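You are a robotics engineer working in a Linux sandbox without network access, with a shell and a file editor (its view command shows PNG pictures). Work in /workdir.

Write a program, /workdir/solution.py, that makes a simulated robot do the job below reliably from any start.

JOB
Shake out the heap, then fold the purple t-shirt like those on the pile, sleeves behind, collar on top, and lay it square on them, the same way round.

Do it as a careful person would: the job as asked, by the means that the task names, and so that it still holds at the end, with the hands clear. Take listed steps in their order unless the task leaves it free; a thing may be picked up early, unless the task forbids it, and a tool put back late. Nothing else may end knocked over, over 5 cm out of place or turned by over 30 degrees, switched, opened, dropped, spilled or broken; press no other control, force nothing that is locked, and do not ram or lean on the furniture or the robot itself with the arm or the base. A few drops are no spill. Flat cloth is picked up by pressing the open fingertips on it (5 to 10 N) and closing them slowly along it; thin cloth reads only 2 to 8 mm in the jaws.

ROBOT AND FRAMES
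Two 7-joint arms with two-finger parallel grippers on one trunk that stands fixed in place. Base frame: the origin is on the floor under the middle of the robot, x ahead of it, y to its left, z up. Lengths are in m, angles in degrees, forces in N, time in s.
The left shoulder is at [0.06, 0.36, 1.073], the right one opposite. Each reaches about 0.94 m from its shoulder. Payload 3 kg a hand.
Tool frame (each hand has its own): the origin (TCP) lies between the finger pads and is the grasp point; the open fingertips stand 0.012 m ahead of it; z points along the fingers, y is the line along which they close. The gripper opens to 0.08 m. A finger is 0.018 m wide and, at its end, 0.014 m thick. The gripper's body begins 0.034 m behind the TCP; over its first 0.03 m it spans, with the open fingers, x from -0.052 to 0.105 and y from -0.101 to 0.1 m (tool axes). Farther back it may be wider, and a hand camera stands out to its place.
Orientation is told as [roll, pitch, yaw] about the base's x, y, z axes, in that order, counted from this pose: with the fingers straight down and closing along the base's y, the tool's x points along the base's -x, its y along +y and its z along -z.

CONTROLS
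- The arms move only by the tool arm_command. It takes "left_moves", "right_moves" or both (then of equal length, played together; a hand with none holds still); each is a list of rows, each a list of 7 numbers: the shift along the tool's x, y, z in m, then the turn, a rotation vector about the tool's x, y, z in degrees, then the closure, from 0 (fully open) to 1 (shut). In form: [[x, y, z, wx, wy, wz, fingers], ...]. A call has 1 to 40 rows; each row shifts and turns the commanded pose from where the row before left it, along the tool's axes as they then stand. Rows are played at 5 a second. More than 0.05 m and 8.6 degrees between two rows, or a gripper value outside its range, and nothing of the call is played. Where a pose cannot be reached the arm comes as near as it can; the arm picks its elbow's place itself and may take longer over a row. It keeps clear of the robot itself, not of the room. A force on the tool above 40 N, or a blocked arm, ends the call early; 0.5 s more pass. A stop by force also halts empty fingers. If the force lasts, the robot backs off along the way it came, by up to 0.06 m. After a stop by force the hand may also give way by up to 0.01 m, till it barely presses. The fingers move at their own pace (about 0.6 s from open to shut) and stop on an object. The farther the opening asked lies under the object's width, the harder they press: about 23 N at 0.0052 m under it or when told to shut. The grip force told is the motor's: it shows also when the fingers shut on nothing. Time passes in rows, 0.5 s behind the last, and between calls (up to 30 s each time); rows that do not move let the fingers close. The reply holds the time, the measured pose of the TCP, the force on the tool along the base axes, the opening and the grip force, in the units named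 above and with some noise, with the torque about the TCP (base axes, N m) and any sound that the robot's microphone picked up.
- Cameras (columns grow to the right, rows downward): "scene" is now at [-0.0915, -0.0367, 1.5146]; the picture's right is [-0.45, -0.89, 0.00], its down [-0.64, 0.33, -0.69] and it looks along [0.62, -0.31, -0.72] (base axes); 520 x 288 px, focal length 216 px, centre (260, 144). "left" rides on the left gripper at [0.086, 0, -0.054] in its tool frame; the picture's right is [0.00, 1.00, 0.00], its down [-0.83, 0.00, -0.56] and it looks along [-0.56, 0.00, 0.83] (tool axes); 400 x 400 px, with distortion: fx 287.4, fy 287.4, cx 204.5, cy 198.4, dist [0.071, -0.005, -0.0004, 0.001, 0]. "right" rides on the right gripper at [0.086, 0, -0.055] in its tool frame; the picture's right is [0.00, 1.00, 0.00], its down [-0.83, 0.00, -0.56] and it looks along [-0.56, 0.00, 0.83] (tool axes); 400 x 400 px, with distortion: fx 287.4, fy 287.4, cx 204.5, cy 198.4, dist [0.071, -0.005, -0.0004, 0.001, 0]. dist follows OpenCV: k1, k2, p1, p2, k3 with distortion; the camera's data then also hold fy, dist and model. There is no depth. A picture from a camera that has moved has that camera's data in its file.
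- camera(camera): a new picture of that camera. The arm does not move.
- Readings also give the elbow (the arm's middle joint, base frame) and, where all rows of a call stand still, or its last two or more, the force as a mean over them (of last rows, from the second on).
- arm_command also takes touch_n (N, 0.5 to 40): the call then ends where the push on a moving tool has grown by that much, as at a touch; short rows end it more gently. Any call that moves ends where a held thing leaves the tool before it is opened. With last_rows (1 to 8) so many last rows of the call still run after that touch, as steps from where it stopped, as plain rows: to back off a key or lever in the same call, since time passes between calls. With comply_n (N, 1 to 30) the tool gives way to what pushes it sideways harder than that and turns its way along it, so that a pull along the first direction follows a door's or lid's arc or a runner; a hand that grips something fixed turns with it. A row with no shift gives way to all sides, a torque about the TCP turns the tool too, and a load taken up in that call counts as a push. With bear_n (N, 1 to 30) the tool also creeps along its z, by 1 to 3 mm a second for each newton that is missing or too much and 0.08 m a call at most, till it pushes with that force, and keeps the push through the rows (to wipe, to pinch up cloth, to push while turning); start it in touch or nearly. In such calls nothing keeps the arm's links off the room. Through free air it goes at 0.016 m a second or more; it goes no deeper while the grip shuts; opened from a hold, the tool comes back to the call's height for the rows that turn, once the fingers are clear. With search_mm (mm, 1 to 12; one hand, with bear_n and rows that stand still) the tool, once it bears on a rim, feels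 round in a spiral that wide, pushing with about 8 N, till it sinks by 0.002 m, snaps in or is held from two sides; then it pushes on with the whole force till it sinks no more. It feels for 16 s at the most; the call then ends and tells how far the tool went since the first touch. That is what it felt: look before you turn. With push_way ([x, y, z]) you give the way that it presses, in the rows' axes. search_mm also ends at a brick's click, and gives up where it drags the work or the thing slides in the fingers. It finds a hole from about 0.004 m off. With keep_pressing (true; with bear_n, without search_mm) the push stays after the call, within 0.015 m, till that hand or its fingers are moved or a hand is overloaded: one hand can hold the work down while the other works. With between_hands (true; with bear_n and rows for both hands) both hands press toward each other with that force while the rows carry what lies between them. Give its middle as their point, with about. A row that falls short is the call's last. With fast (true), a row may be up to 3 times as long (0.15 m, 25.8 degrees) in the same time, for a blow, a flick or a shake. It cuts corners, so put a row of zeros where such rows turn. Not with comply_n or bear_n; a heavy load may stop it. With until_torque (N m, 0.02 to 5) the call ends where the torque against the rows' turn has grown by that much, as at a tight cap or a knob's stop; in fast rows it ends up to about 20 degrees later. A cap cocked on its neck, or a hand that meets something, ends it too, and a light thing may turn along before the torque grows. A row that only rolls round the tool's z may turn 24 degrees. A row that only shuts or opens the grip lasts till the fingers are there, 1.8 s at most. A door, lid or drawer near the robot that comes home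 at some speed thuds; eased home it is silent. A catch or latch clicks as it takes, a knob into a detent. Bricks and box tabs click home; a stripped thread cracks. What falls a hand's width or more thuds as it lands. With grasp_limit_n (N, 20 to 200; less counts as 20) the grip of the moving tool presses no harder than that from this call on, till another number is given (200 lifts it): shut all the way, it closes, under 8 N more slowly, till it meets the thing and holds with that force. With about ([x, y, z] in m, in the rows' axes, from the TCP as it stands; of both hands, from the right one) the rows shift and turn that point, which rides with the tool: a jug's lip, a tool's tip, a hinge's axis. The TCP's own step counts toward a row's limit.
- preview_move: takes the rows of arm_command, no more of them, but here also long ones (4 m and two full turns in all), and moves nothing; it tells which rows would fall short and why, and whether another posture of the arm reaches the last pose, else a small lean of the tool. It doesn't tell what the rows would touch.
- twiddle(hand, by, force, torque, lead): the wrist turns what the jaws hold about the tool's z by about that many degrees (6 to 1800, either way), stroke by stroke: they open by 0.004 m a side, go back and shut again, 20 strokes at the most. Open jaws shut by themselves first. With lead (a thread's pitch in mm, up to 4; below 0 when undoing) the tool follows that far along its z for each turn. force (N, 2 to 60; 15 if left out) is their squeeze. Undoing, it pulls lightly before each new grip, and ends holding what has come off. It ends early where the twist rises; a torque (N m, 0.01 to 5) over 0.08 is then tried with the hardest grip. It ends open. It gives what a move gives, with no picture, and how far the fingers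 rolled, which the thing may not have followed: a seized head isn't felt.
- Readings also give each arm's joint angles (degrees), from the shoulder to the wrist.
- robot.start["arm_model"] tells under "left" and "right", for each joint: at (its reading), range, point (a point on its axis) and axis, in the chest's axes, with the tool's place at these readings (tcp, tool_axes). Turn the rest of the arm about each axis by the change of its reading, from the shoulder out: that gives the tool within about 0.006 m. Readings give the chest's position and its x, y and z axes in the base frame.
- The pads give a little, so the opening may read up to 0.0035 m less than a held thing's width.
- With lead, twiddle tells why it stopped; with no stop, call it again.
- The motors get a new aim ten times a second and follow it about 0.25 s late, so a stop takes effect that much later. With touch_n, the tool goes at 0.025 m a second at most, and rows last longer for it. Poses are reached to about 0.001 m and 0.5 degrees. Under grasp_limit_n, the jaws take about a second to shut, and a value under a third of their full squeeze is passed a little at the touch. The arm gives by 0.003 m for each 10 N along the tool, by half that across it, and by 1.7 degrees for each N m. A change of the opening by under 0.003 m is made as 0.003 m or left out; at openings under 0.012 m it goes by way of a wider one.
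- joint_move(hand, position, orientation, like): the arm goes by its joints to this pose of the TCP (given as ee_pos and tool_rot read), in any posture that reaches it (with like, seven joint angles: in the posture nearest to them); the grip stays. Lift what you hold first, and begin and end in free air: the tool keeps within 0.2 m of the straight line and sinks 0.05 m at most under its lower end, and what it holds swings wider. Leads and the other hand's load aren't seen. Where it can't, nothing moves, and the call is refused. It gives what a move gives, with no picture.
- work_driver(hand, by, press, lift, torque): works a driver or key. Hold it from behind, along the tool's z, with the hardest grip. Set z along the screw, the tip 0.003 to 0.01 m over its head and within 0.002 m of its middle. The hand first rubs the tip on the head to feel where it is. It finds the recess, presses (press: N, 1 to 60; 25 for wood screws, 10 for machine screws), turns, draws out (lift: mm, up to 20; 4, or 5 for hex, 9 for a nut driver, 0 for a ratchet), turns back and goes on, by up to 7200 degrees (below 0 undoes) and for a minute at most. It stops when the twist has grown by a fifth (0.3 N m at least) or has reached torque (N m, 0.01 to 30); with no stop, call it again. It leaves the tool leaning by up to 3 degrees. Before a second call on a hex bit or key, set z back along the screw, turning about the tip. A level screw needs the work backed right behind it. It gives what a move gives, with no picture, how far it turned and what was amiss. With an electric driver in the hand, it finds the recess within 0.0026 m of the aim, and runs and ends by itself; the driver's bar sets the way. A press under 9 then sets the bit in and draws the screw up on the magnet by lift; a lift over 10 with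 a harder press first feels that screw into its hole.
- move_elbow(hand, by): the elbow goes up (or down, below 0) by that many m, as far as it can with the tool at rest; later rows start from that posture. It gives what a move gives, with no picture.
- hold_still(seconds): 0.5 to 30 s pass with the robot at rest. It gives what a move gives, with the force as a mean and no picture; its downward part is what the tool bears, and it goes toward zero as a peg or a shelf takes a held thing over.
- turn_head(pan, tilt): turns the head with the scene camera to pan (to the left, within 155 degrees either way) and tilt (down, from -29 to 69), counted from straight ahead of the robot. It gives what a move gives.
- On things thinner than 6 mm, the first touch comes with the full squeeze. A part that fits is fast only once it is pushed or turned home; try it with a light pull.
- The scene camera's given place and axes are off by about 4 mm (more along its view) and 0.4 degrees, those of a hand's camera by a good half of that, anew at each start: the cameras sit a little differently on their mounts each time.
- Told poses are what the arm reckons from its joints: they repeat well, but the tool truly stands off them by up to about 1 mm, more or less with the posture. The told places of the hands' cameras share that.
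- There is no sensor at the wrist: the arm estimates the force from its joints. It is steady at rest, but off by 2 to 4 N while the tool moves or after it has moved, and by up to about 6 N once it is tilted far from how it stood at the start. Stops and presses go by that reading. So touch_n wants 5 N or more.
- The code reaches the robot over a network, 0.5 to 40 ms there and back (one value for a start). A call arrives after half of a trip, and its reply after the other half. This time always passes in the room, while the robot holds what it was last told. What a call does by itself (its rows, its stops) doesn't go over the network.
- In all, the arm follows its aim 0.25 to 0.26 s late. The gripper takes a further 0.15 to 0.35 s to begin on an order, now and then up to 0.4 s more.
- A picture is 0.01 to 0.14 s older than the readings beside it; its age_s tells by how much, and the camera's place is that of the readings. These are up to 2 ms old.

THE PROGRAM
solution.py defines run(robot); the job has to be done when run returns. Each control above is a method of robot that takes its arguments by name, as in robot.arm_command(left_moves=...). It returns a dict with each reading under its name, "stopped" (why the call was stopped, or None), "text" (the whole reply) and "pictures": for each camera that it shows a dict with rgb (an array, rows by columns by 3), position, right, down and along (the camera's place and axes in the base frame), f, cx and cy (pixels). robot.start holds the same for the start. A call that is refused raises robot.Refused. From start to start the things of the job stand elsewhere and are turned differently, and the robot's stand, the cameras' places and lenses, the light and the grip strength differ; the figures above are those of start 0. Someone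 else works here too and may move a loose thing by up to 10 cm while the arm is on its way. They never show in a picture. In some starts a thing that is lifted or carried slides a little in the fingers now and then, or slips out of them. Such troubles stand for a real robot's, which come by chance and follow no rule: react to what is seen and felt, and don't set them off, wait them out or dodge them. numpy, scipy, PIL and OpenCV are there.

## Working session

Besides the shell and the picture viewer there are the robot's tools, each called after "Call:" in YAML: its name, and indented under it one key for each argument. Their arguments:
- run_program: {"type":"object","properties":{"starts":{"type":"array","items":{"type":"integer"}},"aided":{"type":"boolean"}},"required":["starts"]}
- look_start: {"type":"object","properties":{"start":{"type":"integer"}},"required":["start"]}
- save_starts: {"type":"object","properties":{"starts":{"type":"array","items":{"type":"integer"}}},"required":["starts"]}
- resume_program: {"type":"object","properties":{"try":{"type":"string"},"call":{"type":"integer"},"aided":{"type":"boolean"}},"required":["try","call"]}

Start 0 reads:
time: 0.0
left_ee_pos: [0.5636, -0.0221, 1.0564]
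left_tool_rot: [0.0, 0.0, 0.0]
left_contact_force: [0.0, 0.0, 0.0]
left_ft_torque: [0.0, 0.0, 0.0]
left_width: 0.0802
left_grip_force: 0.0
left_joint angles: [29.9, 15.3, 8.1, 100.6, -2.4, 64.3, 38.7]
left_elbow: [0.1951, 0.269, 1.356]
right_ee_pos: [0.3679, -0.4485, 1.0574]
right_tool_rot: [-0.2, 0.0, -0.3]
right_contact_force: [0.0, 0.0, 0.0]
right_ft_torque: [0.0, 0.0, 0.0]
right_width: 0.0802
right_grip_force: 0.1
right_joint angles: [-18.3, -41.6, 2.2, 158.4, 1.5, 63.1, -17.1]
right_elbow: [-0.079, -0.31, 1.364]
chest position: [0.0, -0.0002, 1.0729]
chest axes: [[1.0, 0.0, 0.0], [0.0, 1.0, 0.0], [0.0, 0.0, 1.0]]
head pan, tilt: [-26.8, 46.1]
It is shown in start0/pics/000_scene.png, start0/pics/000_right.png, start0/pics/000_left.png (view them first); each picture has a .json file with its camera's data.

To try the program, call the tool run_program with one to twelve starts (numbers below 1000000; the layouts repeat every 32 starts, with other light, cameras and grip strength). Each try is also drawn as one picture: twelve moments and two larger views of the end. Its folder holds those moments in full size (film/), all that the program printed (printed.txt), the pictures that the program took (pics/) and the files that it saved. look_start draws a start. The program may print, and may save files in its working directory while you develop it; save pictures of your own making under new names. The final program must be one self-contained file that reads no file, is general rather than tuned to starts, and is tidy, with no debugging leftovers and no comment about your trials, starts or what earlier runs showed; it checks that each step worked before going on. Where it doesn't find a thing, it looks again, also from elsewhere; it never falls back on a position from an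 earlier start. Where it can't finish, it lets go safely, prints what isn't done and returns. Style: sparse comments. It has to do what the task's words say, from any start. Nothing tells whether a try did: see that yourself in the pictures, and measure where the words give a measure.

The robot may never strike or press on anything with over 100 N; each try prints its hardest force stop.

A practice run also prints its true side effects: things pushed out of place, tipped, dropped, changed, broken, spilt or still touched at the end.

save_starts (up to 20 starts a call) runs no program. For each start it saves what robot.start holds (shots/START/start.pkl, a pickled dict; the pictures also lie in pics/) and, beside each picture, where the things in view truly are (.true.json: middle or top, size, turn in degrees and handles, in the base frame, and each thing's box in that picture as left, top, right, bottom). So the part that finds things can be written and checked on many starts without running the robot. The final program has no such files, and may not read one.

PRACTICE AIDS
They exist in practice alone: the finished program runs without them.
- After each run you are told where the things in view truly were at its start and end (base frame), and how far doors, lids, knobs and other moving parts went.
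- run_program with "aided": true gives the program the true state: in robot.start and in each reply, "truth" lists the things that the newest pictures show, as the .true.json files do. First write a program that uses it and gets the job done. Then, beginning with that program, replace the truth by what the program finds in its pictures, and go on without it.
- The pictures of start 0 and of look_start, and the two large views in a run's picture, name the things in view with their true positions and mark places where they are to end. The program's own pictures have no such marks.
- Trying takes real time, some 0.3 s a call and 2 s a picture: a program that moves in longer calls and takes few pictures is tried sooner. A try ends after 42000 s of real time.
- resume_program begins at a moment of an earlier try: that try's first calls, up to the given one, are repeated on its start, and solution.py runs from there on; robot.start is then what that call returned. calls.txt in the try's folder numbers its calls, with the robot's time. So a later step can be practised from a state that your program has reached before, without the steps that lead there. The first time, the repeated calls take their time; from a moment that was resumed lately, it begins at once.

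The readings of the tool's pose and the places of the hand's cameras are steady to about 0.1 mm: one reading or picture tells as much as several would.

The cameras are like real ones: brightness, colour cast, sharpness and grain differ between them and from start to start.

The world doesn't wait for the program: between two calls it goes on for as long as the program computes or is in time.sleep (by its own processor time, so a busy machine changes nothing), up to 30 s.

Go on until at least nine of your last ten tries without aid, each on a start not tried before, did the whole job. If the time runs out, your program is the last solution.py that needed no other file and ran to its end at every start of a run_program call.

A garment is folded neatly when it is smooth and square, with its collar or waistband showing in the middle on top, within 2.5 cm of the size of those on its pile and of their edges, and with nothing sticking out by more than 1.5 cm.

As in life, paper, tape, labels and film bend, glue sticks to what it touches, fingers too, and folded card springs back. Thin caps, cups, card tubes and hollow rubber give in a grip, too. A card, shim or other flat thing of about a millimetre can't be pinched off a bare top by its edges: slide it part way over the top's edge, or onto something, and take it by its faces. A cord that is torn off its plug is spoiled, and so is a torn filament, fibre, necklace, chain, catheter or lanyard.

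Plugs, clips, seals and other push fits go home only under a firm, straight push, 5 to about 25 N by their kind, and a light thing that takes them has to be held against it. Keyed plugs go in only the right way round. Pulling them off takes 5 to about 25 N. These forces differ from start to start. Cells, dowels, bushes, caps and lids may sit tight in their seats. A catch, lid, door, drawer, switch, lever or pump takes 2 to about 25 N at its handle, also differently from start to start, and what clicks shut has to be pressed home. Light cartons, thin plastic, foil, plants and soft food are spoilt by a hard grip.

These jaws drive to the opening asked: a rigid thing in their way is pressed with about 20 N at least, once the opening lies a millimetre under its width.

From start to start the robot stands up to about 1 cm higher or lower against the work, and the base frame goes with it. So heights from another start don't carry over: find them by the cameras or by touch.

```bash
cd /workdir; ls -laR . | head -50; cat start0/pics/*.json; nproc; free -g; python3 -c "import cv2, scipy, numpy; print(cv2.__version__, scipy.__version__, numpy.__version__)"; pip list 2>/dev/null
```

```text
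.:
total 16
drwxr-xr-x  4 agent agent 4096 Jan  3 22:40 .
drwxr-xr-x 22 root  root  4096 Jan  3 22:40 ..
drwxr-xr-x  2 agent agent 4096 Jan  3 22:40 pics
drwxr-xr-x  3 agent agent 4096 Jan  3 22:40 start0

./pics:
total 8
drwxr-xr-x 2 agent agent 4096 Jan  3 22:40 .
drwxr-xr-x 4 agent agent 4096 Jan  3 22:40 ..

./start0:
total 12
drwxr-xr-x 3 agent agent 4096 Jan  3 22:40 .
drwxr-xr-x 4 agent agent 4096 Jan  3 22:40 ..
drwxr-xr-x 2 agent agent 4096 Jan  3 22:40 pics

./start0/pics:
total 704
drwxr-xr-x 2 agent agent   4096 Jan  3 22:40 .
drwxr-xr-x 3 agent agent   4096 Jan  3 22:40 ..
-rw-r--r-- 1 agent agent    271 Jan  1  1970 000_left.json
-rw-r--r-- 1 agent agent 230984 Jan  1  1970 000_left.png
-rw-r--r-- 1 agent agent    274 Jan  1  1970 000_right.json
-rw-r--r-- 1 agent agent 209861 Jan  1  1970 000_right.png
-rw-r--r-- 1 agent agent    199 Jan  1  1970 000_scene.json
-rw-r--r-- 1 agent agent 251060 Jan  1  1970 000_scene.png
{"position": [0.4791, -0.0223, 1.1107], "right": [-0.0, 1.0, -0.0008], "down": [0.8264, 0.0005, 0.5632], "along": [0.5632, -0.0007, -0.8264], "f": 287.4, "cx": 204.5, "cy": 198.4, "fy": 287.4, "dist": [0.071, -0.005, -0.0004, 0.001, 0], "model": "radial", "age_s": 0.076}{"position": [0.2815, -0.4467, 1.1115], "right": [0.0044, 1.0, -0.0036], "down": [0.8266, -0.0016, 0.5628], "along": [0.5628, -0.0055, -0.8266], "f": 287.4, "cx": 204.5, "cy": 198.4, "fy": 287.4, "dist": [0.071, -0.005, -0.0004, 0.001, 0], "model": "radial", "age_s": 0.075}{"position": [-0.0915, -0.0367, 1.5146], "right": [-0.4516, -0.8922, 0.0], "down": [-0.643, 0.3255, -0.6933], "along": [0.6185, -0.3131, -0.7207], "f": 216.3, "cx": 260.0, "cy": 144.0, "age_s": 0.08}2
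               total        used        free      shared  buff/cache   available
Mem:               3           0           3           0           0           3
Swap:              0           0           0
4.12.0 1.16.1 2.3.5
```

View /workdir/start0/pics/000_scene.png

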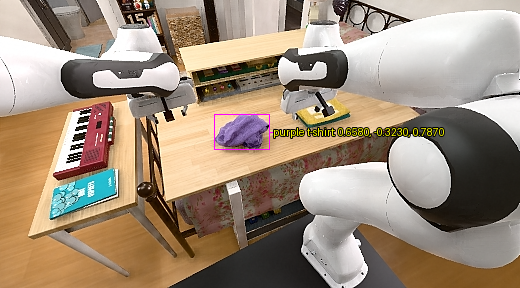

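View /workdir/start0/pics/000_right.png

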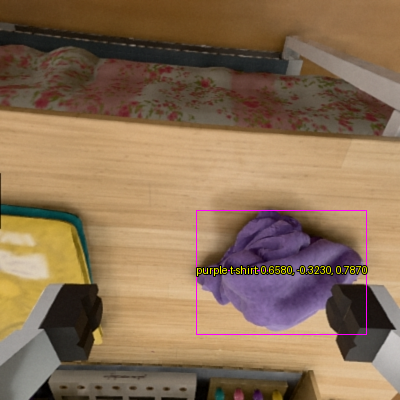

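View /workdir/start0/pics/000_left.png

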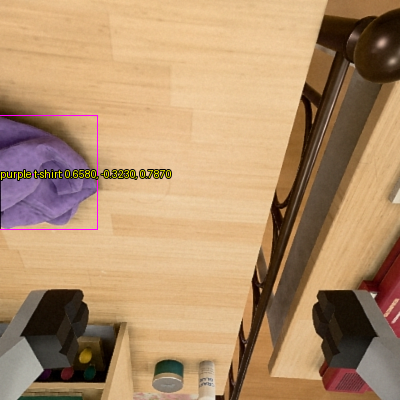

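Call:
save_starts:
  starts: [0,1,2,3,4,5,6,7,8,9,10,11]

```text
shots/0: start.pkl, pics/000_scene.true.json, pics/000_right.true.json, pics/000_left.true.json
shots/1: start.pkl, pics/000_scene.true.json, pics/000_right.true.json, pics/000_left.true.json
shots/2: start.pkl, pics/000_scene.true.json, pics/000_right.true.json, pics/000_left.true.json
shots/3: start.pkl, pics/000_scene.true.json, pics/000_right.true.json, pics/000_left.true.json
shots/4: start.pkl, pics/000_scene.true.json, pics/000_right.true.json, pics/000_left.true.json
shots/5: start.pkl, pics/000_scene.true.json, pics/000_right.true.json, pics/000_left.true.json
shots/6: start.pkl, pics/000_scene.true.json, pics/000_right.true.json, pics/000_left.true.json
shots/7: start.pkl, pics/000_scene.true.json, pics/000_right.true.json, pics/000_left.true.json
shots/8: start.pkl, pics/000_scene.true.json, pics/000_right.true.json, pics/000_left.true.json
shots/9: start.pkl, pics/000_scene.true.json, pics/000_right.true.json, pics/000_left.true.json
shots/10: start.pkl, pics/000_scene.true.json, pics/000_right.true.json, pics/000_left.true.json
shots/11: start.pkl, pics/000_scene.true.json, pics/000_right.true.json, pics/000_left.true.json
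```

Call:
look_start:
  start: 1

```text
time: 0.0
left_ee_pos: [0.4844, -0.0244, 1.0352]
left_tool_rot: [-0.2, -0.1, -0.1]
left_contact_force: [0.0, 0.0, 0.0]
left_ft_torque: [0.0, 0.0, 0.0]
left_width: 0.0799
left_grip_force: 0.1
left_joint angles: [37.1, 6.1, 5.2, 116.4, -0.6, 57.4, 42.4]
left_elbow: [0.1479, 0.2841, 1.378]
right_ee_pos: [0.4924, -0.4427, 1.0741]
right_tool_rot: [0.0, 0.0, 0.0]
right_contact_force: [0.0, 0.0, 0.0]
right_ft_torque: [0.0, 0.0, 0.0]
right_width: 0.0799
right_grip_force: 0.0
right_joint angles: [-11.1, -18.6, 0.3, 138.1, 0.1, 60.4, -10.9]
right_elbow: [0.038, -0.3549, 1.399]
chest position: [0.0001, 0.0001, 1.073]
chest axes: [[1.0, -0.0001, 0.0], [0.0001, 1.0, 0.0], [0.0, 0.0, 1.0]]
head pan, tilt: [-17.9, 42.9]
pictures: runs/002_start1/pics/000_scene.png, runs/002_start1/pics/000_right.png, runs/002_start1/pics/000_left.png
```

```bash
cd /workdir; ls shots/0 shots/0/pics; for i in 0 1 2 3 4 5 6 7 8 9 10 11; do cat shots/$i/pics/000_scene.true.json; echo; done; python3 -c "
import pickle
d=pickle.load(open('shots/0/start.pkl','rb'))
for k,v in d.items():
    if k=='pictures':
        for c,p in v.items(): print(c,{a:(b if a!='rgb' else b.shape) for a,b in p.items()})
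    else: print(k,repr(v))
"
cat > mont.py <<'E'
import sys,cv2,numpy as np
def mont(fs,out,cols,scale=1.0):
    ims=[cv2.imread(f) if isinstance(f,str) else f for f in fs]
    ims=[cv2.resize(i,None,fx=scale,fy=scale,interpolation=cv2.INTER_CUBIC if scale>1 else cv2.INTER_AREA) for i in ims]
    h=max(i.shape[0] for i in ims);w=max(i.shape[1] for i in ims)
    rows=(len(ims)+cols-1)//cols
    M=np.zeros((rows*h,cols*w,3),np.uint8)
    for k,i in enumerate(ims):
        M[k//cols*h:k//cols*h+i.shape[0],k%cols*w:k%cols*w+i.shape[1]]=i
        if isinstance(fs[k],str): cv2.putText(M,fs[k][-24:-4],(k%cols*w+3,k//cols*h+12),0,0.4,(0,0,255),1)
    cv2.imwrite(out,M)
if __name__=='__main__':
    mont(sys.argv[4:],sys.argv[1],int(sys.argv[2]),float(sys.argv[3]))
E
python3 mont.py /tmp/m.png 3 1 $(for i in 0 1 2 3 4 5 6 7 8 9 10 11; do echo shots/$i/pics/000_scene.png; done)
python3 mont.py /tmp/m2.png 4 1 $(for i in 0 1 2 3 4 5 6 7 8 9 10 11; do echo shots/$i/pics/000_right.png; done)
```

```text
shots/0:
pics
start.pkl

shots/0/pics:
000_left.json
000_left.png
000_left.true.json
000_right.json
000_right.png
000_right.true.json
000_scene.json
000_scene.png
000_scene.true.json
{"time_s": 0.0, "things": [{"name": "purple t-shirt", "centre": [0.658, -0.323, 0.787], "corners": [[0.772, -0.241, 0.75], [0.629, -0.199, 0.763], [0.583, -0.422, 0.826], [0.713, -0.462, 0.752]], "top_z": 0.885, "own_corners": [[0.717, -0.422, 0.746], [0.702, -0.36, 0.745], [0.769, -0.252, 0.755], [0.734, -0.335, 0.745]], "lies_open": 0.13, "neck": [0.642, -0.247, 0.767], "box": [214, 114, 269, 149]}]}
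{"time_s": 0.0, "things": [{"name": "purple t-shirt", "centre": [0.673, -0.25, 0.784], "corners": [[0.814, -0.255, 0.744], [0.681, -0.131, 0.75], [0.535, -0.205, 0.755], [0.667, -0.363, 0.796]], "top_z": 0.883, "own_corners": [[0.539, -0.204, 0.744], [0.674, -0.232, 0.744], [0.586, -0.325, 0.745], [0.605, -0.171, 0.743]], "lies_open": 0.13, "neck": [0.812, -0.262, 0.751], "box": [234, 126, 277, 169]}, {"name": "folded yellow t-shirt", "centre": [0.715, -0.555, 0.772], "size": [0.286, 0.372, 0.02], "yaw": -89.0, "tilt": 0, "foot_top_z": [0.762, 0.782], "box": [273, 111, 342, 155]}, {"name": "folded teal t-shirt", "centre": [0.72, -0.561, 0.752], "size": [0.286, 0.372, 0.02], "yaw": -92.0, "tilt": 0, "foot_top_z": [0.739, 0.764], "box": [278, 129, 342, 158]}]}
{"time_s": 0.0, "things": [{"name": "purple t-shirt", "centre": [0.673, -0.313, 0.793], "corners": [[0.819, -0.347, 0.758], [0.671, -0.174, 0.756], [0.555, -0.268, 0.769], [0.713, -0.431, 0.832]], "top_z": 0.891, "own_corners": [[0.789, -0.321, 0.751], [0.729, -0.298, 0.751], [0.678, -0.182, 0.76], [0.727, -0.258, 0.751]], "lies_open": 0.13, "neck": [0.602, -0.284, 0.773], "box": [239, 116, 285, 162]}, {"name": "folded yellow t-shirt", "centre": [0.682, -0.672, 0.779], "size": [0.286, 0.372, 0.02], "yaw": -81.0, "tilt": 0, "foot_top_z": [0.769, 0.789], "box": [290, 105, 366, 151]}, {"name": "folded teal t-shirt", "centre": [0.686, -0.673, 0.759], "size": [0.286, 0.372, 0.02], "yaw": -84.0, "tilt": 0, "foot_top_z": [0.746, 0.771], "box": [293, 122, 366, 154]}]}
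{"time_s": 0.0, "things": [{"name": "purple t-shirt", "centre": [0.638, -0.305, 0.797], "corners": [[0.748, -0.218, 0.761], [0.616, -0.175, 0.777], [0.568, -0.407, 0.837], [0.699, -0.441, 0.763]], "top_z": 0.896, "own_corners": [[0.702, -0.402, 0.756], [0.684, -0.34, 0.756], [0.745, -0.229, 0.765], [0.715, -0.314, 0.756]], "lies_open": 0.13, "neck": [0.619, -0.231, 0.778], "box": [242, 132, 287, 161]}]}
{"time_s": 0.0, "things": [{"name": "purple t-shirt", "centre": [0.689, -0.244, 0.783], "corners": [[0.826, -0.214, 0.744], [0.68, -0.125, 0.753], [0.544, -0.235, 0.755], [0.706, -0.356, 0.788]], "top_z": 0.883, "own_corners": [[0.548, -0.233, 0.744], [0.686, -0.227, 0.743], [0.623, -0.339, 0.745], [0.604, -0.184, 0.743]], "lies_open": 0.13, "neck": [0.827, -0.222, 0.751], "box": [243, 122, 292, 169]}]}
{"time_s": 0.0, "things": [{"name": "purple t-shirt", "centre": [0.66, -0.269, 0.793], "corners": [[0.797, -0.238, 0.753], [0.638, -0.152, 0.759], [0.515, -0.26, 0.764], [0.683, -0.379, 0.805]], "top_z": 0.892, "own_corners": [[0.519, -0.258, 0.753], [0.657, -0.251, 0.753], [0.594, -0.363, 0.754], [0.575, -0.209, 0.753]], "lies_open": 0.13, "neck": [0.798, -0.246, 0.761], "box": [237, 123, 284, 169]}, {"name": "folded yellow t-shirt", "centre": [0.746, -0.645, 0.781], "size": [0.286, 0.372, 0.02], "yaw": -93.0, "tilt": 0, "foot_top_z": [0.771, 0.791], "box": [288, 105, 359, 144]}, {"name": "folded teal t-shirt", "centre": [0.751, -0.655, 0.761], "size": [0.286, 0.372, 0.02], "yaw": -96.0, "tilt": 0, "foot_top_z": [0.748, 0.773], "box": [293, 118, 359, 147]}]}
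{"time_s": 0.0, "things": [{"name": "purple t-shirt", "centre": [0.635, -0.282, 0.781], "corners": [[0.764, -0.215, 0.752], [0.572, -0.188, 0.771], [0.534, -0.38, 0.741], [0.705, -0.379, 0.75]], "top_z": 0.881, "own_corners": [[0.762, -0.218, 0.741], [0.647, -0.295, 0.741], [0.643, -0.167, 0.742], [0.74, -0.289, 0.741]], "lies_open": 0.13, "neck": [0.529, -0.373, 0.749], "box": [237, 126, 288, 170]}]}
{"time_s": 0.0, "things": [{"name": "purple t-shirt", "centre": [0.656, -0.231, 0.778], "corners": [[0.796, -0.237, 0.742], [0.709, -0.116, 0.755], [0.536, -0.263, 0.817], [0.614, -0.375, 0.744]], "top_z": 0.877, "own_corners": [[0.641, -0.346, 0.737], [0.668, -0.287, 0.737], [0.787, -0.244, 0.746], [0.708, -0.288, 0.737]], "lies_open": 0.13, "neck": [0.689, -0.162, 0.759], "box": [234, 128, 293, 169]}]}
{"time_s": 0.0, "things": [{"name": "purple t-shirt", "centre": [0.667, -0.241, 0.793], "corners": [[0.802, -0.293, 0.765], [0.696, -0.132, 0.784], [0.527, -0.229, 0.754], [0.64, -0.357, 0.763]], "top_z": 0.893, "own_corners": [[0.799, -0.295, 0.754], [0.665, -0.259, 0.754], [0.758, -0.171, 0.755], [0.73, -0.324, 0.753]], "lies_open": 0.13, "neck": [0.529, -0.221, 0.761], "box": [242, 124, 285, 164]}]}
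{"time_s": 0.0, "things": [{"name": "purple t-shirt", "centre": [0.664, -0.279, 0.779], "corners": [[0.755, -0.202, 0.746], [0.6, -0.149, 0.751], [0.579, -0.353, 0.792], [0.758, -0.383, 0.74]], "top_z": 0.879, "own_corners": [[0.604, -0.15, 0.74], [0.677, -0.267, 0.74], [0.549, -0.268, 0.741], [0.674, -0.175, 0.739]], "lies_open": 0.13, "neck": [0.752, -0.388, 0.747], "box": [248, 125, 287, 159]}, {"name": "folded yellow t-shirt", "centre": [0.684, -0.68, 0.768], "size": [0.286, 0.372, 0.02], "yaw": -104.0, "tilt": 0, "foot_top_z": [0.758, 0.777], "box": [301, 116, 356, 150]}, {"name": "folded teal t-shirt", "centre": [0.686, -0.688, 0.747], "size": [0.286, 0.372, 0.02], "yaw": -107.0, "tilt": 0, "foot_top_z": [0.735, 0.76], "box": [305, 132, 355, 153]}]}
{"time_s": 0.0, "things": [{"name": "purple t-shirt", "centre": [0.676, -0.282, 0.788], "corners": [[0.768, -0.357, 0.758], [0.782, -0.183, 0.76], [0.583, -0.217, 0.793], [0.603, -0.402, 0.749]], "top_z": 0.888, "own_corners": [[0.781, -0.187, 0.749], [0.691, -0.291, 0.748], [0.652, -0.169, 0.75], [0.778, -0.261, 0.748]], "lies_open": 0.13, "neck": [0.597, -0.397, 0.756], "box": [215, 108, 269, 152]}]}
{"time_s": 0.0, "things": [{"name": "purple t-shirt", "centre": [0.687, -0.242, 0.789], "corners": [[0.832, -0.202, 0.755], [0.619, -0.12, 0.752], [0.556, -0.243, 0.768], [0.778, -0.327, 0.828]], "top_z": 0.887, "own_corners": [[0.793, -0.194, 0.748], [0.729, -0.202, 0.748], [0.629, -0.124, 0.757], [0.709, -0.167, 0.747]], "lies_open": 0.13, "neck": [0.611, -0.249, 0.77], "box": [232, 112, 275, 165]}]}
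stopped None
text 'time: 0.0\nleft_ee_pos: [0.5636, -0.0221, 1.0564]\nleft_tool_rot: [0.0, 0.0, 0.0]\nleft_contact_force: [0.0, 0.0, 0.0]\nleft_ft_torque: [0.0, 0.0, 0.0]\nleft_width: 0.0802\nleft_grip_force: 0.0\nleft_joint angles: [29.9, 15.3, 8.1, 100.6, -2.4, 64.3, 38.7]\nleft_elbow: [0.1951, 0.269, 1.356]\nright_ee_pos: [0.3679, -0.4485, 1.0574]\nright_tool_rot: [-0.2, 0.0, -0.3]\nright_contact_force: [0.0, 0.0, 0.0]\nright_ft_torque: [0.0, 0.0, 0.0]\nright_width: 0.0802\nright_grip_force: 0.1\nright_joint angles: [-18.3, -41.6, 2.2, 158.4, 1.5, 63.1, -17.1]\nright_elbow: [-0.079, -0.31, 1.364]\nchest position: [0.0, -0.0002, 1.0729]\nchest axes: [[1.0, 0.0, 0.0], [0.0, 1.0, 0.0], [0.0, 0.0, 1.0]]\nhead pan, tilt: [-26.8, 46.1]'
time 0.0
left_ee_pos [0.5636, -0.0221, 1.0564]
left_tool_rot [0.0, 0.0, 0.0]
left_contact_force [0.0, 0.0, 0.0]
left_ft_torque [0.0, 0.0, 0.0]
left_width 0.0802
left_grip_force 0.0
left_joint angles [29.9, 15.3, 8.1, 100.6, -2.4, 64.3, 38.7]
left_elbow [0.1951, 0.269, 1.356]
right_ee_pos [0.3679, -0.4485, 1.0574]
right_tool_rot [-0.2, 0.0, -0.3]
right_contact_force [0.0, 0.0, 0.0]
right_ft_torque [0.0, 0.0, 0.0]
right_width 0.0802
right_grip_force 0.1
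right_joint angles [-18.3, -41.6, 2.2, 158.4, 1.5, 63.1, -17.1]
right_elbow [-0.079, -0.31, 1.364]
chest position [0.0, -0.0002, 1.0729]
chest axes [[1.0, 0.0, 0.0], [0.0, 1.0, 0.0], [0.0, 0.0, 1.0]]
head pan, tilt [-26.8, 46.1]
scene {'position': array([-0.0915, -0.0367,  1.5146]), 'right': array([-0.4516, -0.8922,  0.    ]), 'down': array([-0.643 ,  0.3255, -0.6933]), 'along': array([ 0.6185, -0.3131, -0.7207]), 'f': 216.3, 'cx': 260.0, 'cy': 144.0, 'age_s': 0.08, 'rgb': (288, 520, 3)}
right {'position': array([ 0.2815, -0.4467,  1.1115]), 'right': array([ 0.0044,  1.    , -0.0036]), 'down': array([ 0.8266, -0.0016,  0.5628]), 'along': array([ 0.5628, -0.0055, -0.8266]), 'f': 287.4, 'cx': 204.5, 'cy': 198.4, 'fy': 287.4, 'dist': array([ 0.071 , -0.005 , -0.0004,  0.001 ,  0.    ]), 'model': 'radial', 'age_s': 0.075, 'rgb': (400, 400, 3)}
left {'position': array([ 0.4791, -0.0223,  1.1107]), 'right': array([-0.e+00,  1.e+00, -8.e-04]), 'down': array([8.264e-01, 5.000e-04, 5.632e-01]), 'along': array([ 5.632e-01, -7.000e-04, -8.264e-01]), 'f': 287.4, 'cx': 204.5, 'cy': 198.4, 'fy': 287.4, 'dist': array([ 0.071 , -0.005 , -0.0004,  0.001 ,  0.    ]), 'model': 'radial', 'age_s': 0.076, 'rgb': (400, 400, 3)}
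arm_model {'left': {'at': [29.88, 15.34, 8.08, 100.57, -2.35, 64.25, 38.71], 'range': [[-164.0, 164.0], [-99.0, 99.0], [-164.0, 164.0], [6.0, 174.0], [-164.0, 164.0], [-33.0, 179.0], [-209.0, 119.0]], 'point': [[0.06, 0.36, 0.0], [0.06, 0.36, 0.0], [0.1325, 0.3184, 0.3047], [0.195, 0.269, 0.2831], [0.495, 0.033, 0.1906], [0.495, 0.033, 0.1906], [0.5636, -0.022, 0.0836]], 'axis': [[0.0, 0.0, -1.0], [0.4982, 0.867, 0.0], [-0.2294, 0.1318, -0.9644], [0.6109, 0.7909, -0.0372], [-0.7028, 0.5633, 0.4344], [0.6253, 0.7804, -0.0002], [0.0001, 0.0002, 1.0]], 'slides': [False, False, False, False, False, False, False], 'tcp': [0.5636, -0.0221, -0.0164], 'tool_axes': [[-1.0, -0.0001, 0.0001], [-0.0001, 1.0, -0.0002], [-0.0001, -0.0002, -1.0]]}, 'right': {'at': [-18.32, -41.56, 2.23, 158.38, 1.46, 63.14, -17.06], 'range': [[-164.0, 164.0], [-99.0, 99.0], [-164.0, 164.0], [6.0, 174.0], [-164.0, 164.0], [-33.0, 179.0], [-209.0, 119.0]], 'point': [[0.06, -0.36, 0.0], [0.06, -0.36, 0.0], [-0.139, -0.2941, 0.2365], [-0.0794, -0.3105, 0.2911], [0.2838, -0.4218, 0.1914], [0.2838, -0.4218, 0.1914], [0.3677, -0.4483, 0.0844]], 'axis': [[0.0, 0.0, 1.0], [0.3143, 0.9493, 0.0], [-0.6298, 0.2085, 0.7483], [0.2865, 0.9577, -0.0258], [0.8515, -0.2668, -0.4514], [0.2976, 0.9547, -0.003], [-0.0004, -0.003, -1.0]], 'slides': [False, False, False, False, False, False, False], 'tcp': [0.3677, -0.4486, -0.0156], 'tool_axes': [[-1.0, 0.0044, 0.0004], [0.0044, 1.0, -0.003], [-0.0004, -0.003, -1.0]]}}
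```

View /tmp/m.png

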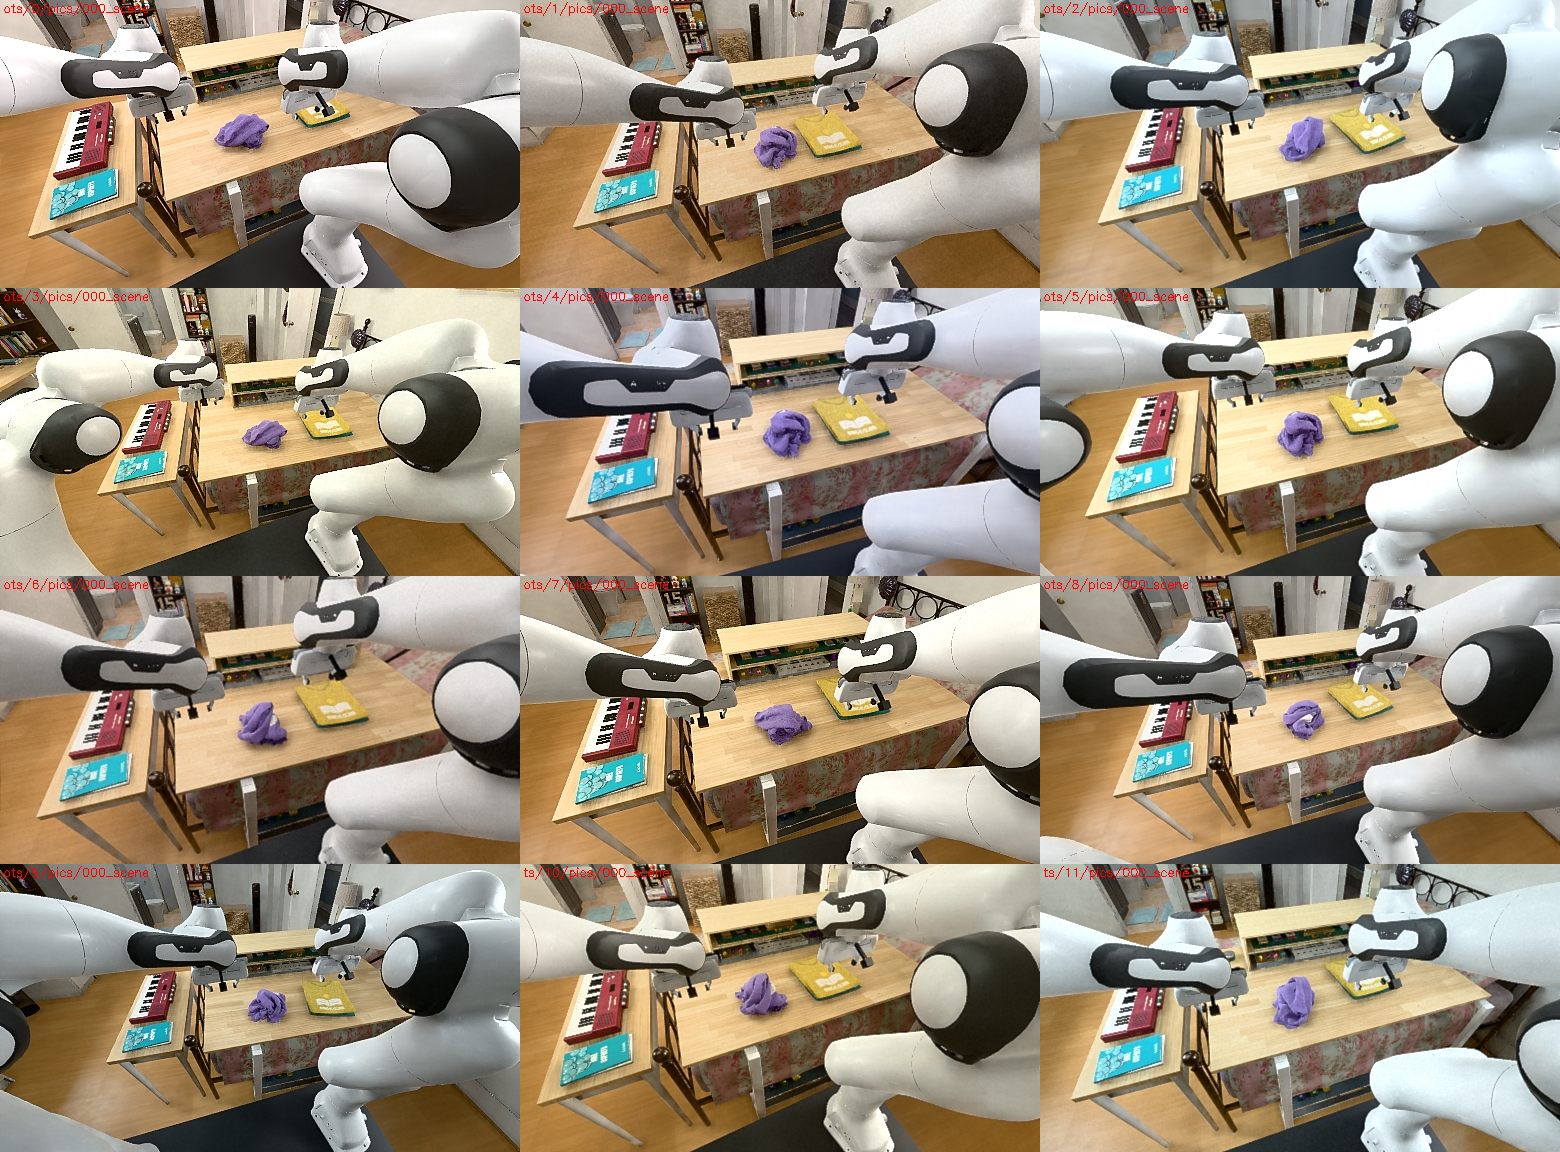

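View /tmp/m2.png

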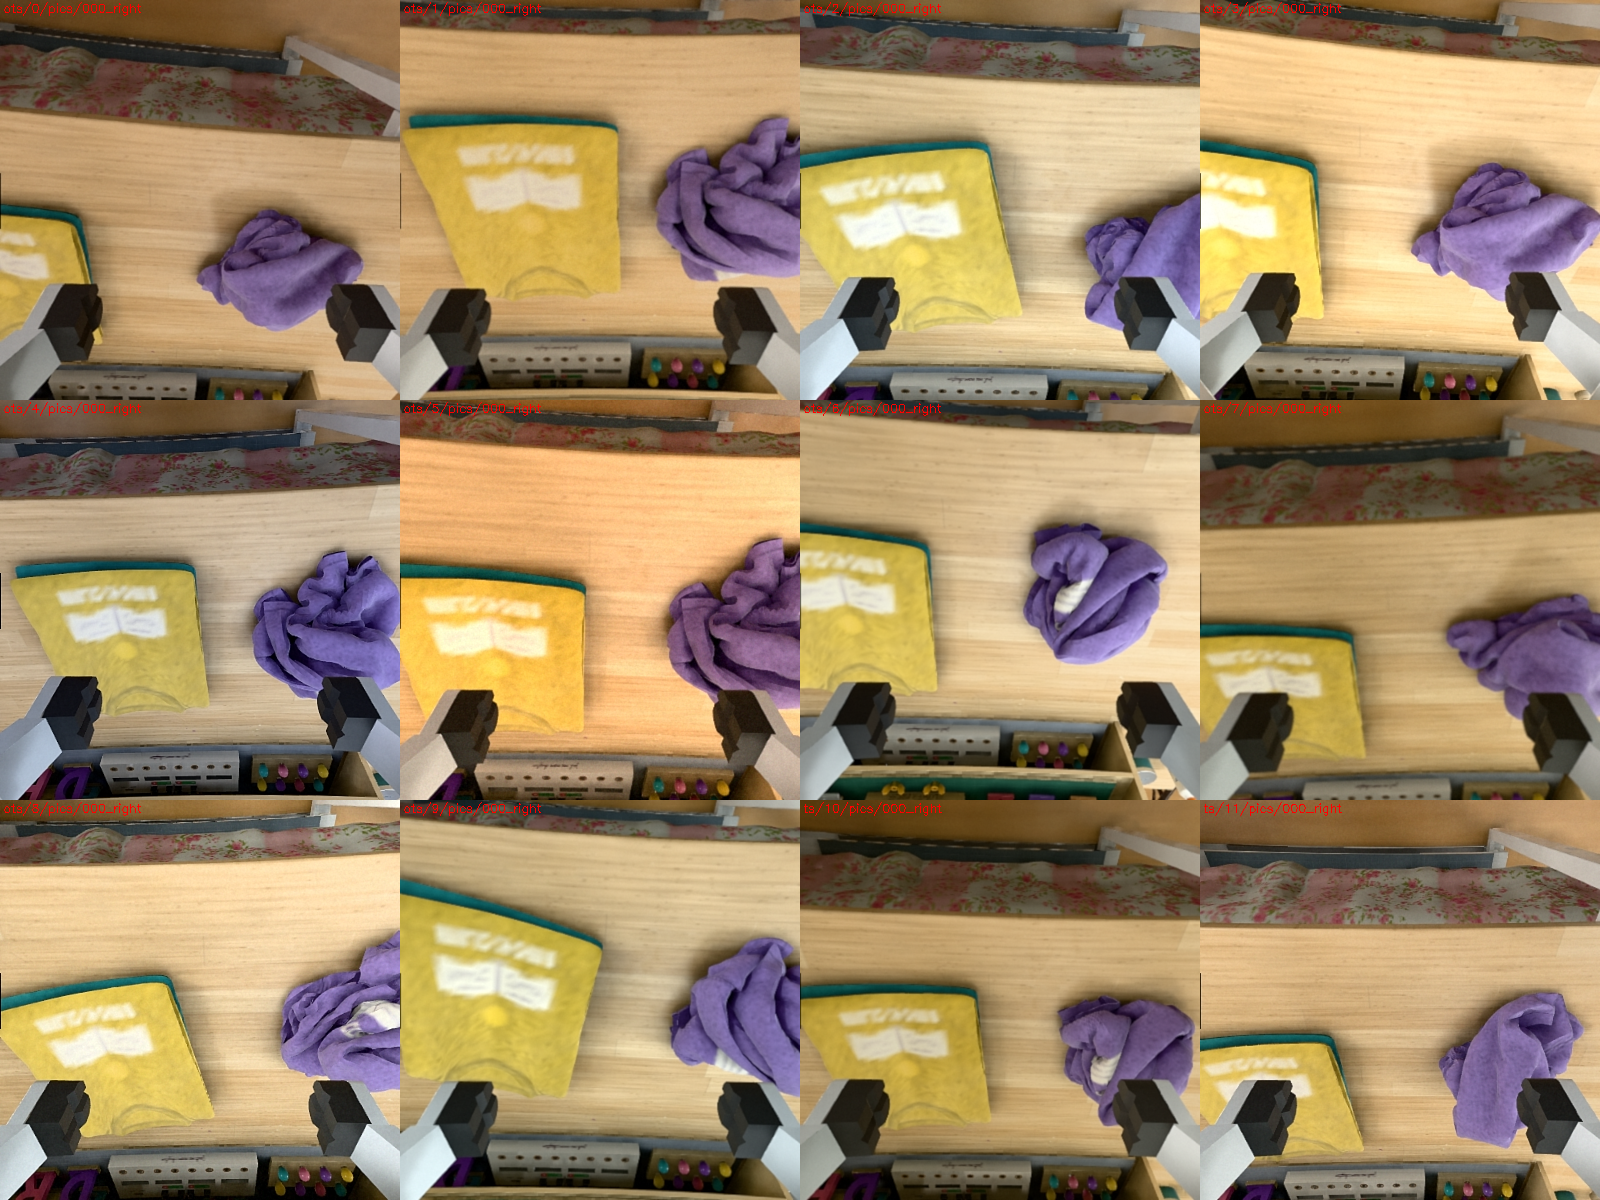

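Call:
save_starts:
  starts: [12,13,14,15,16,17,18,19,20,21,22,23,24,25,26,27,28,29,30,31]

```text
shots/12: start.pkl, pics/000_scene.true.json, pics/000_right.true.json, pics/000_left.true.json
shots/13: start.pkl, pics/000_scene.true.json, pics/000_right.true.json, pics/000_left.true.json
shots/14: start.pkl, pics/000_scene.true.json, pics/000_right.true.json, pics/000_left.true.json
shots/15: start.pkl, pics/000_scene.true.json, pics/000_right.true.json, pics/000_left.true.json
shots/16: start.pkl, pics/000_scene.true.json, pics/000_right.true.json, pics/000_left.true.json
shots/17: start.pkl, pics/000_scene.true.json, pics/000_right.true.json, pics/000_left.true.json
shots/18: start.pkl, pics/000_scene.true.json, pics/000_right.true.json, pics/000_left.true.json
shots/19: start.pkl, pics/000_scene.true.json, pics/000_right.true.json, pics/000_left.true.json
shots/20: start.pkl, pics/000_scene.true.json, pics/000_right.true.json, pics/000_left.true.json
shots/21: start.pkl, pics/000_scene.true.json, pics/000_right.true.json, pics/000_left.true.json
shots/22: start.pkl, pics/000_scene.true.json, pics/000_right.true.json, pics/000_left.true.json
shots/23: start.pkl, pics/000_scene.true.json, pics/000_right.true.json, pics/000_left.true.json
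shots/24: start.pkl, pics/000_scene.true.json, pics/000_right.true.json, pics/000_left.true.json
shots/25: start.pkl, pics/000_scene.true.json, pics/000_right.true.json, pics/000_left.true.json
shots/26: start.pkl, pics/000_scene.true.json, pics/000_right.true.json, pics/000_left.true.json
shots/27: start.pkl, pics/000_scene.true.json, pics/000_right.true.json, pics/000_left.true.json
shots/28: start.pkl, pics/000_scene.true.json, pics/000_right.true.json, pics/000_left.true.json
shots/29: start.pkl, pics/000_scene.true.json, pics/000_right.true.json, pics/000_left.true.json
shots/30: start.pkl, pics/000_scene.true.json, pics/000_right.true.json, pics/000_left.true.json
shots/31: start.pkl, pics/000_scene.true.json, pics/000_right.true.json, pics/000_left.true.json
```

```bash
cd /workdir; python3 -c "
import pickle,json,glob
for i in range(32):
    th={}
    for f in glob.glob(f'shots/{i}/pics/*.true.json'):
        for t in json.load(open(f))['things']: th[t['name']]=t
    d=pickle.load(open(f'shots/{i}/start.pkl','rb'))
    s=d['pictures']['scene']
    y=th.get('folded yellow t-shirt',{})
    print(i,th['purple t-shirt']['centre'],th['purple t-shirt']['lies_open'],y.get('centre'),y.get('yaw'),y.get('size'),s['f'],s['position'],d['head pan, tilt'],[n for n in th if 't-shirt' not in n], d['pictures']['left']['f'])
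"
cat > ortho0.py <<'E'
import pickle,numpy as np,cv2
from mont import mont
def proj(p,P):
    d=P-p['position'];z=d@p['along'];x=d@p['right']/z;y=d@p['down']/z
    if 'dist' in p:
        k1,k2,p1,p2,k3=p['dist'];r=x*x+y*y;k=1+k1*r+k2*r*r
        x,y=x*k+2*p1*x*y+p2*(r+2*x*x),y*k+p1*(r+2*y*y)+2*p2*x*y
    return np.stack([p['cx']+p['f']*x,p['cy']+p.get('fy',p['f'])*y],-1)
ims=[]
import json
for i in [0,1,3,6,9,7]:
    d=pickle.load(open(f'shots/{i}/start.pkl','rb'))
    t=json.load(open(f'shots/{i}/pics/000_scene.true.json'))['things'][0]
    z=min(c[2] for c in t['own_corners'])-0.003
    X,Y=np.meshgrid(np.arange(1.5,0,-0.004),np.arange(0.7,-1.5,-0.004),indexing='ij')
    p=d['pictures']['scene']
    uv=proj(p,np.stack([X,Y,X*0+z],-1)).astype(np.float32)
    im=cv2.remap(p['rgb'][...,::-1],uv[...,0],uv[...,1],cv2.INTER_CUBIC)
    for x in np.arange(0,1.5,0.2): cv2.line(im,(0,int((1.5-x)/.004)),(999,int((1.5-x)/.004)),(255,0,0),1);cv2.putText(im,'%.1f'%x,(0,int((1.5-x)/.004)),0,.4,(0,0,255))
    for y in np.arange(-1.4,.7,0.2): cv2.line(im,(int((.7-y)/.004),0),(int((.7-y)/.004),999),(255,0,0),1);cv2.putText(im,'%.1f'%y,(int((.7-y)/.004),10),0,.4,(0,0,255))
    ims.append(im)
mont(ims,'/tmp/m.png',2,1.3)
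E
python3 ortho0.py
```

```text
0 [0.658, -0.323, 0.787] 0.13 None None None 216.3 [-0.0915 -0.0367  1.5146] [-26.8, 46.1] [] 287.4
1 [0.673, -0.25, 0.784] 0.13 [0.715, -0.555, 0.772] -89.0 [0.286, 0.372, 0.02] 203.4 [-0.0843 -0.0258  1.5191] [-17.9, 42.9] [] 287.4
2 [0.673, -0.313, 0.793] 0.13 [0.682, -0.672, 0.779] -81.0 [0.286, 0.372, 0.02] 213.3 [-0.0852 -0.0275  1.5183] [-19.2, 43.5] [] 287.4
3 [0.638, -0.305, 0.797] 0.13 None None None 172.0 [-0.0841 -0.026   1.5197] [-18.0, 42.6] [] 287.4
4 [0.689, -0.244, 0.783] 0.13 None None None 232.1 [-0.0823 -0.0196  1.5195] [-13.4, 42.7] [] 287.4
5 [0.66, -0.269, 0.793] 0.13 [0.746, -0.645, 0.781] -93.0 [0.286, 0.372, 0.02] 219.3 [-0.0847 -0.0264  1.5188] [-18.4, 43.2] [] 287.4
6 [0.635, -0.282, 0.781] 0.13 None None None 225.1 [-0.085  -0.0271  1.5187] [-18.9, 43.2] [] 287.4
7 [0.656, -0.231, 0.778] 0.13 None None None 231.3 [-0.0838 -0.0224  1.5182] [-15.6, 43.6] [] 287.4
8 [0.667, -0.241, 0.793] 0.13 None None None 193.8 [-0.0834 -0.0212  1.5182] [-14.8, 43.6] [] 287.4
9 [0.664, -0.279, 0.779] 0.13 [0.684, -0.68, 0.768] -104.0 [0.286, 0.372, 0.02] 174.7 [-0.0837 -0.0211  1.5176] [-14.7, 44.0] [] 287.4
10 [0.676, -0.282, 0.788] 0.13 None None None 221.9 [-0.0894 -0.034   1.5155] [-24.5, 45.4] [] 287.4
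11 [0.687, -0.242, 0.789] 0.13 None None None 225.9 [-0.0856 -0.0257  1.5167] [-18.1, 44.7] [] 287.4
12 [0.688, -0.193, 0.777] 0.13 None None None 227.4 [-0.0812 -0.0099  1.5184] [-6.8, 43.5] ['paperback book'] 287.4
13 [0.692, -0.177, 0.794] 0.13 None None None 192.1 [-0.0823 -0.0192  1.5192] [-13.2, 42.9] [] 287.4
14 [0.7, -0.162, 0.792] 0.13 [0.786, -0.505, 0.781] -80.0 [0.286, 0.372, 0.02] 233.2 [-0.0808 -0.0108  1.5192] [-7.4, 42.9] [] 287.4
15 [0.65, -0.344, 0.777] 0.13 None None None 174.0 [-0.0891 -0.0362  1.5179] [-25.8, 43.8] [] 287.4
16 [0.654, -0.246, 0.784] 0.13 None None None 234.0 [-0.0836 -0.0224  1.5185] [-15.6, 43.4] [] 287.4
17 [0.651, -0.29, 0.788] 0.13 None None None 178.7 [-0.084  -0.0227  1.5178] [-15.8, 43.8] [] 287.4
18 [0.65, -0.328, 0.796] 0.13 [0.675, -0.714, 0.783] -99.0 [0.286, 0.372, 0.02] 211.8 [-0.0847 -0.0287  1.5201] [-19.9, 42.3] [] 287.4
19 [0.679, -0.191, 0.78] 0.13 None None None 227.6 [-0.0878 -0.0259  1.5133] [-18.8, 47.0] [] 287.4
20 [0.667, -0.216, 0.794] 0.13 None None None 196.5 [-0.0811 -0.0131  1.5193] [-8.9, 42.8] [] 287.4
21 [0.666, -0.271, 0.782] 0.13 None None None 232.4 [-0.085  -0.0275  1.5189] [-19.2, 43.1] [] 287.4
22 [0.652, -0.306, 0.792] 0.13 None None None 207.0 [-0.0857 -0.0291  1.5187] [-20.4, 43.3] [] 287.4
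23 [0.684, -0.215, 0.79] 0.13 None None None 177.7 [-0.0825 -0.0198  1.5194] [-13.7, 42.8] [] 287.4
24 [0.652, -0.275, 0.785] 0.13 None None None 217.6 [-0.0857 -0.0273  1.5174] [-19.3, 44.1] [] 287.4
25 [0.625, -0.309, 0.778] 0.13 None None None 236.0 [-0.0885 -0.0316  1.5156] [-22.7, 45.4] ['paperback book'] 287.4
26 [0.686, -0.219, 0.793] 0.13 None None None 206.7 [-0.0874 -0.0265  1.5143] [-19.1, 46.3] [] 287.4
27 [0.712, -0.154, 0.795] 0.13 None None None 239.2 [-0.0801 -0.008   1.52  ] [-5.4, 42.4] ['paperback book', 'top C key', 'high A sharp key', 'high B key', 'high G sharp key', 'high A key', 'high F sharp key', 'high G key', 'AA battery', 'high F key'] 287.4
28 [0.649, -0.265, 0.782] 0.13 None None None 185.1 [-0.0901 -0.0341  1.5148] [-24.7, 46.0] [] 287.4
29 [0.631, -0.346, 0.786] 0.13 None None None 186.5 [-0.0862 -0.0305  1.5187] [-21.4, 43.2] [] 287.4
30 [0.679, -0.161, 0.793] 0.13 None None None 201.0 [-0.0849 -0.02    1.5151] [-14.1, 45.7] [] 287.4
31 [0.708, -0.23, 0.786] 0.13 None None None 218.4 [-0.0858 -0.0264  1.5167] [-18.6, 44.6] [] 287.4
```

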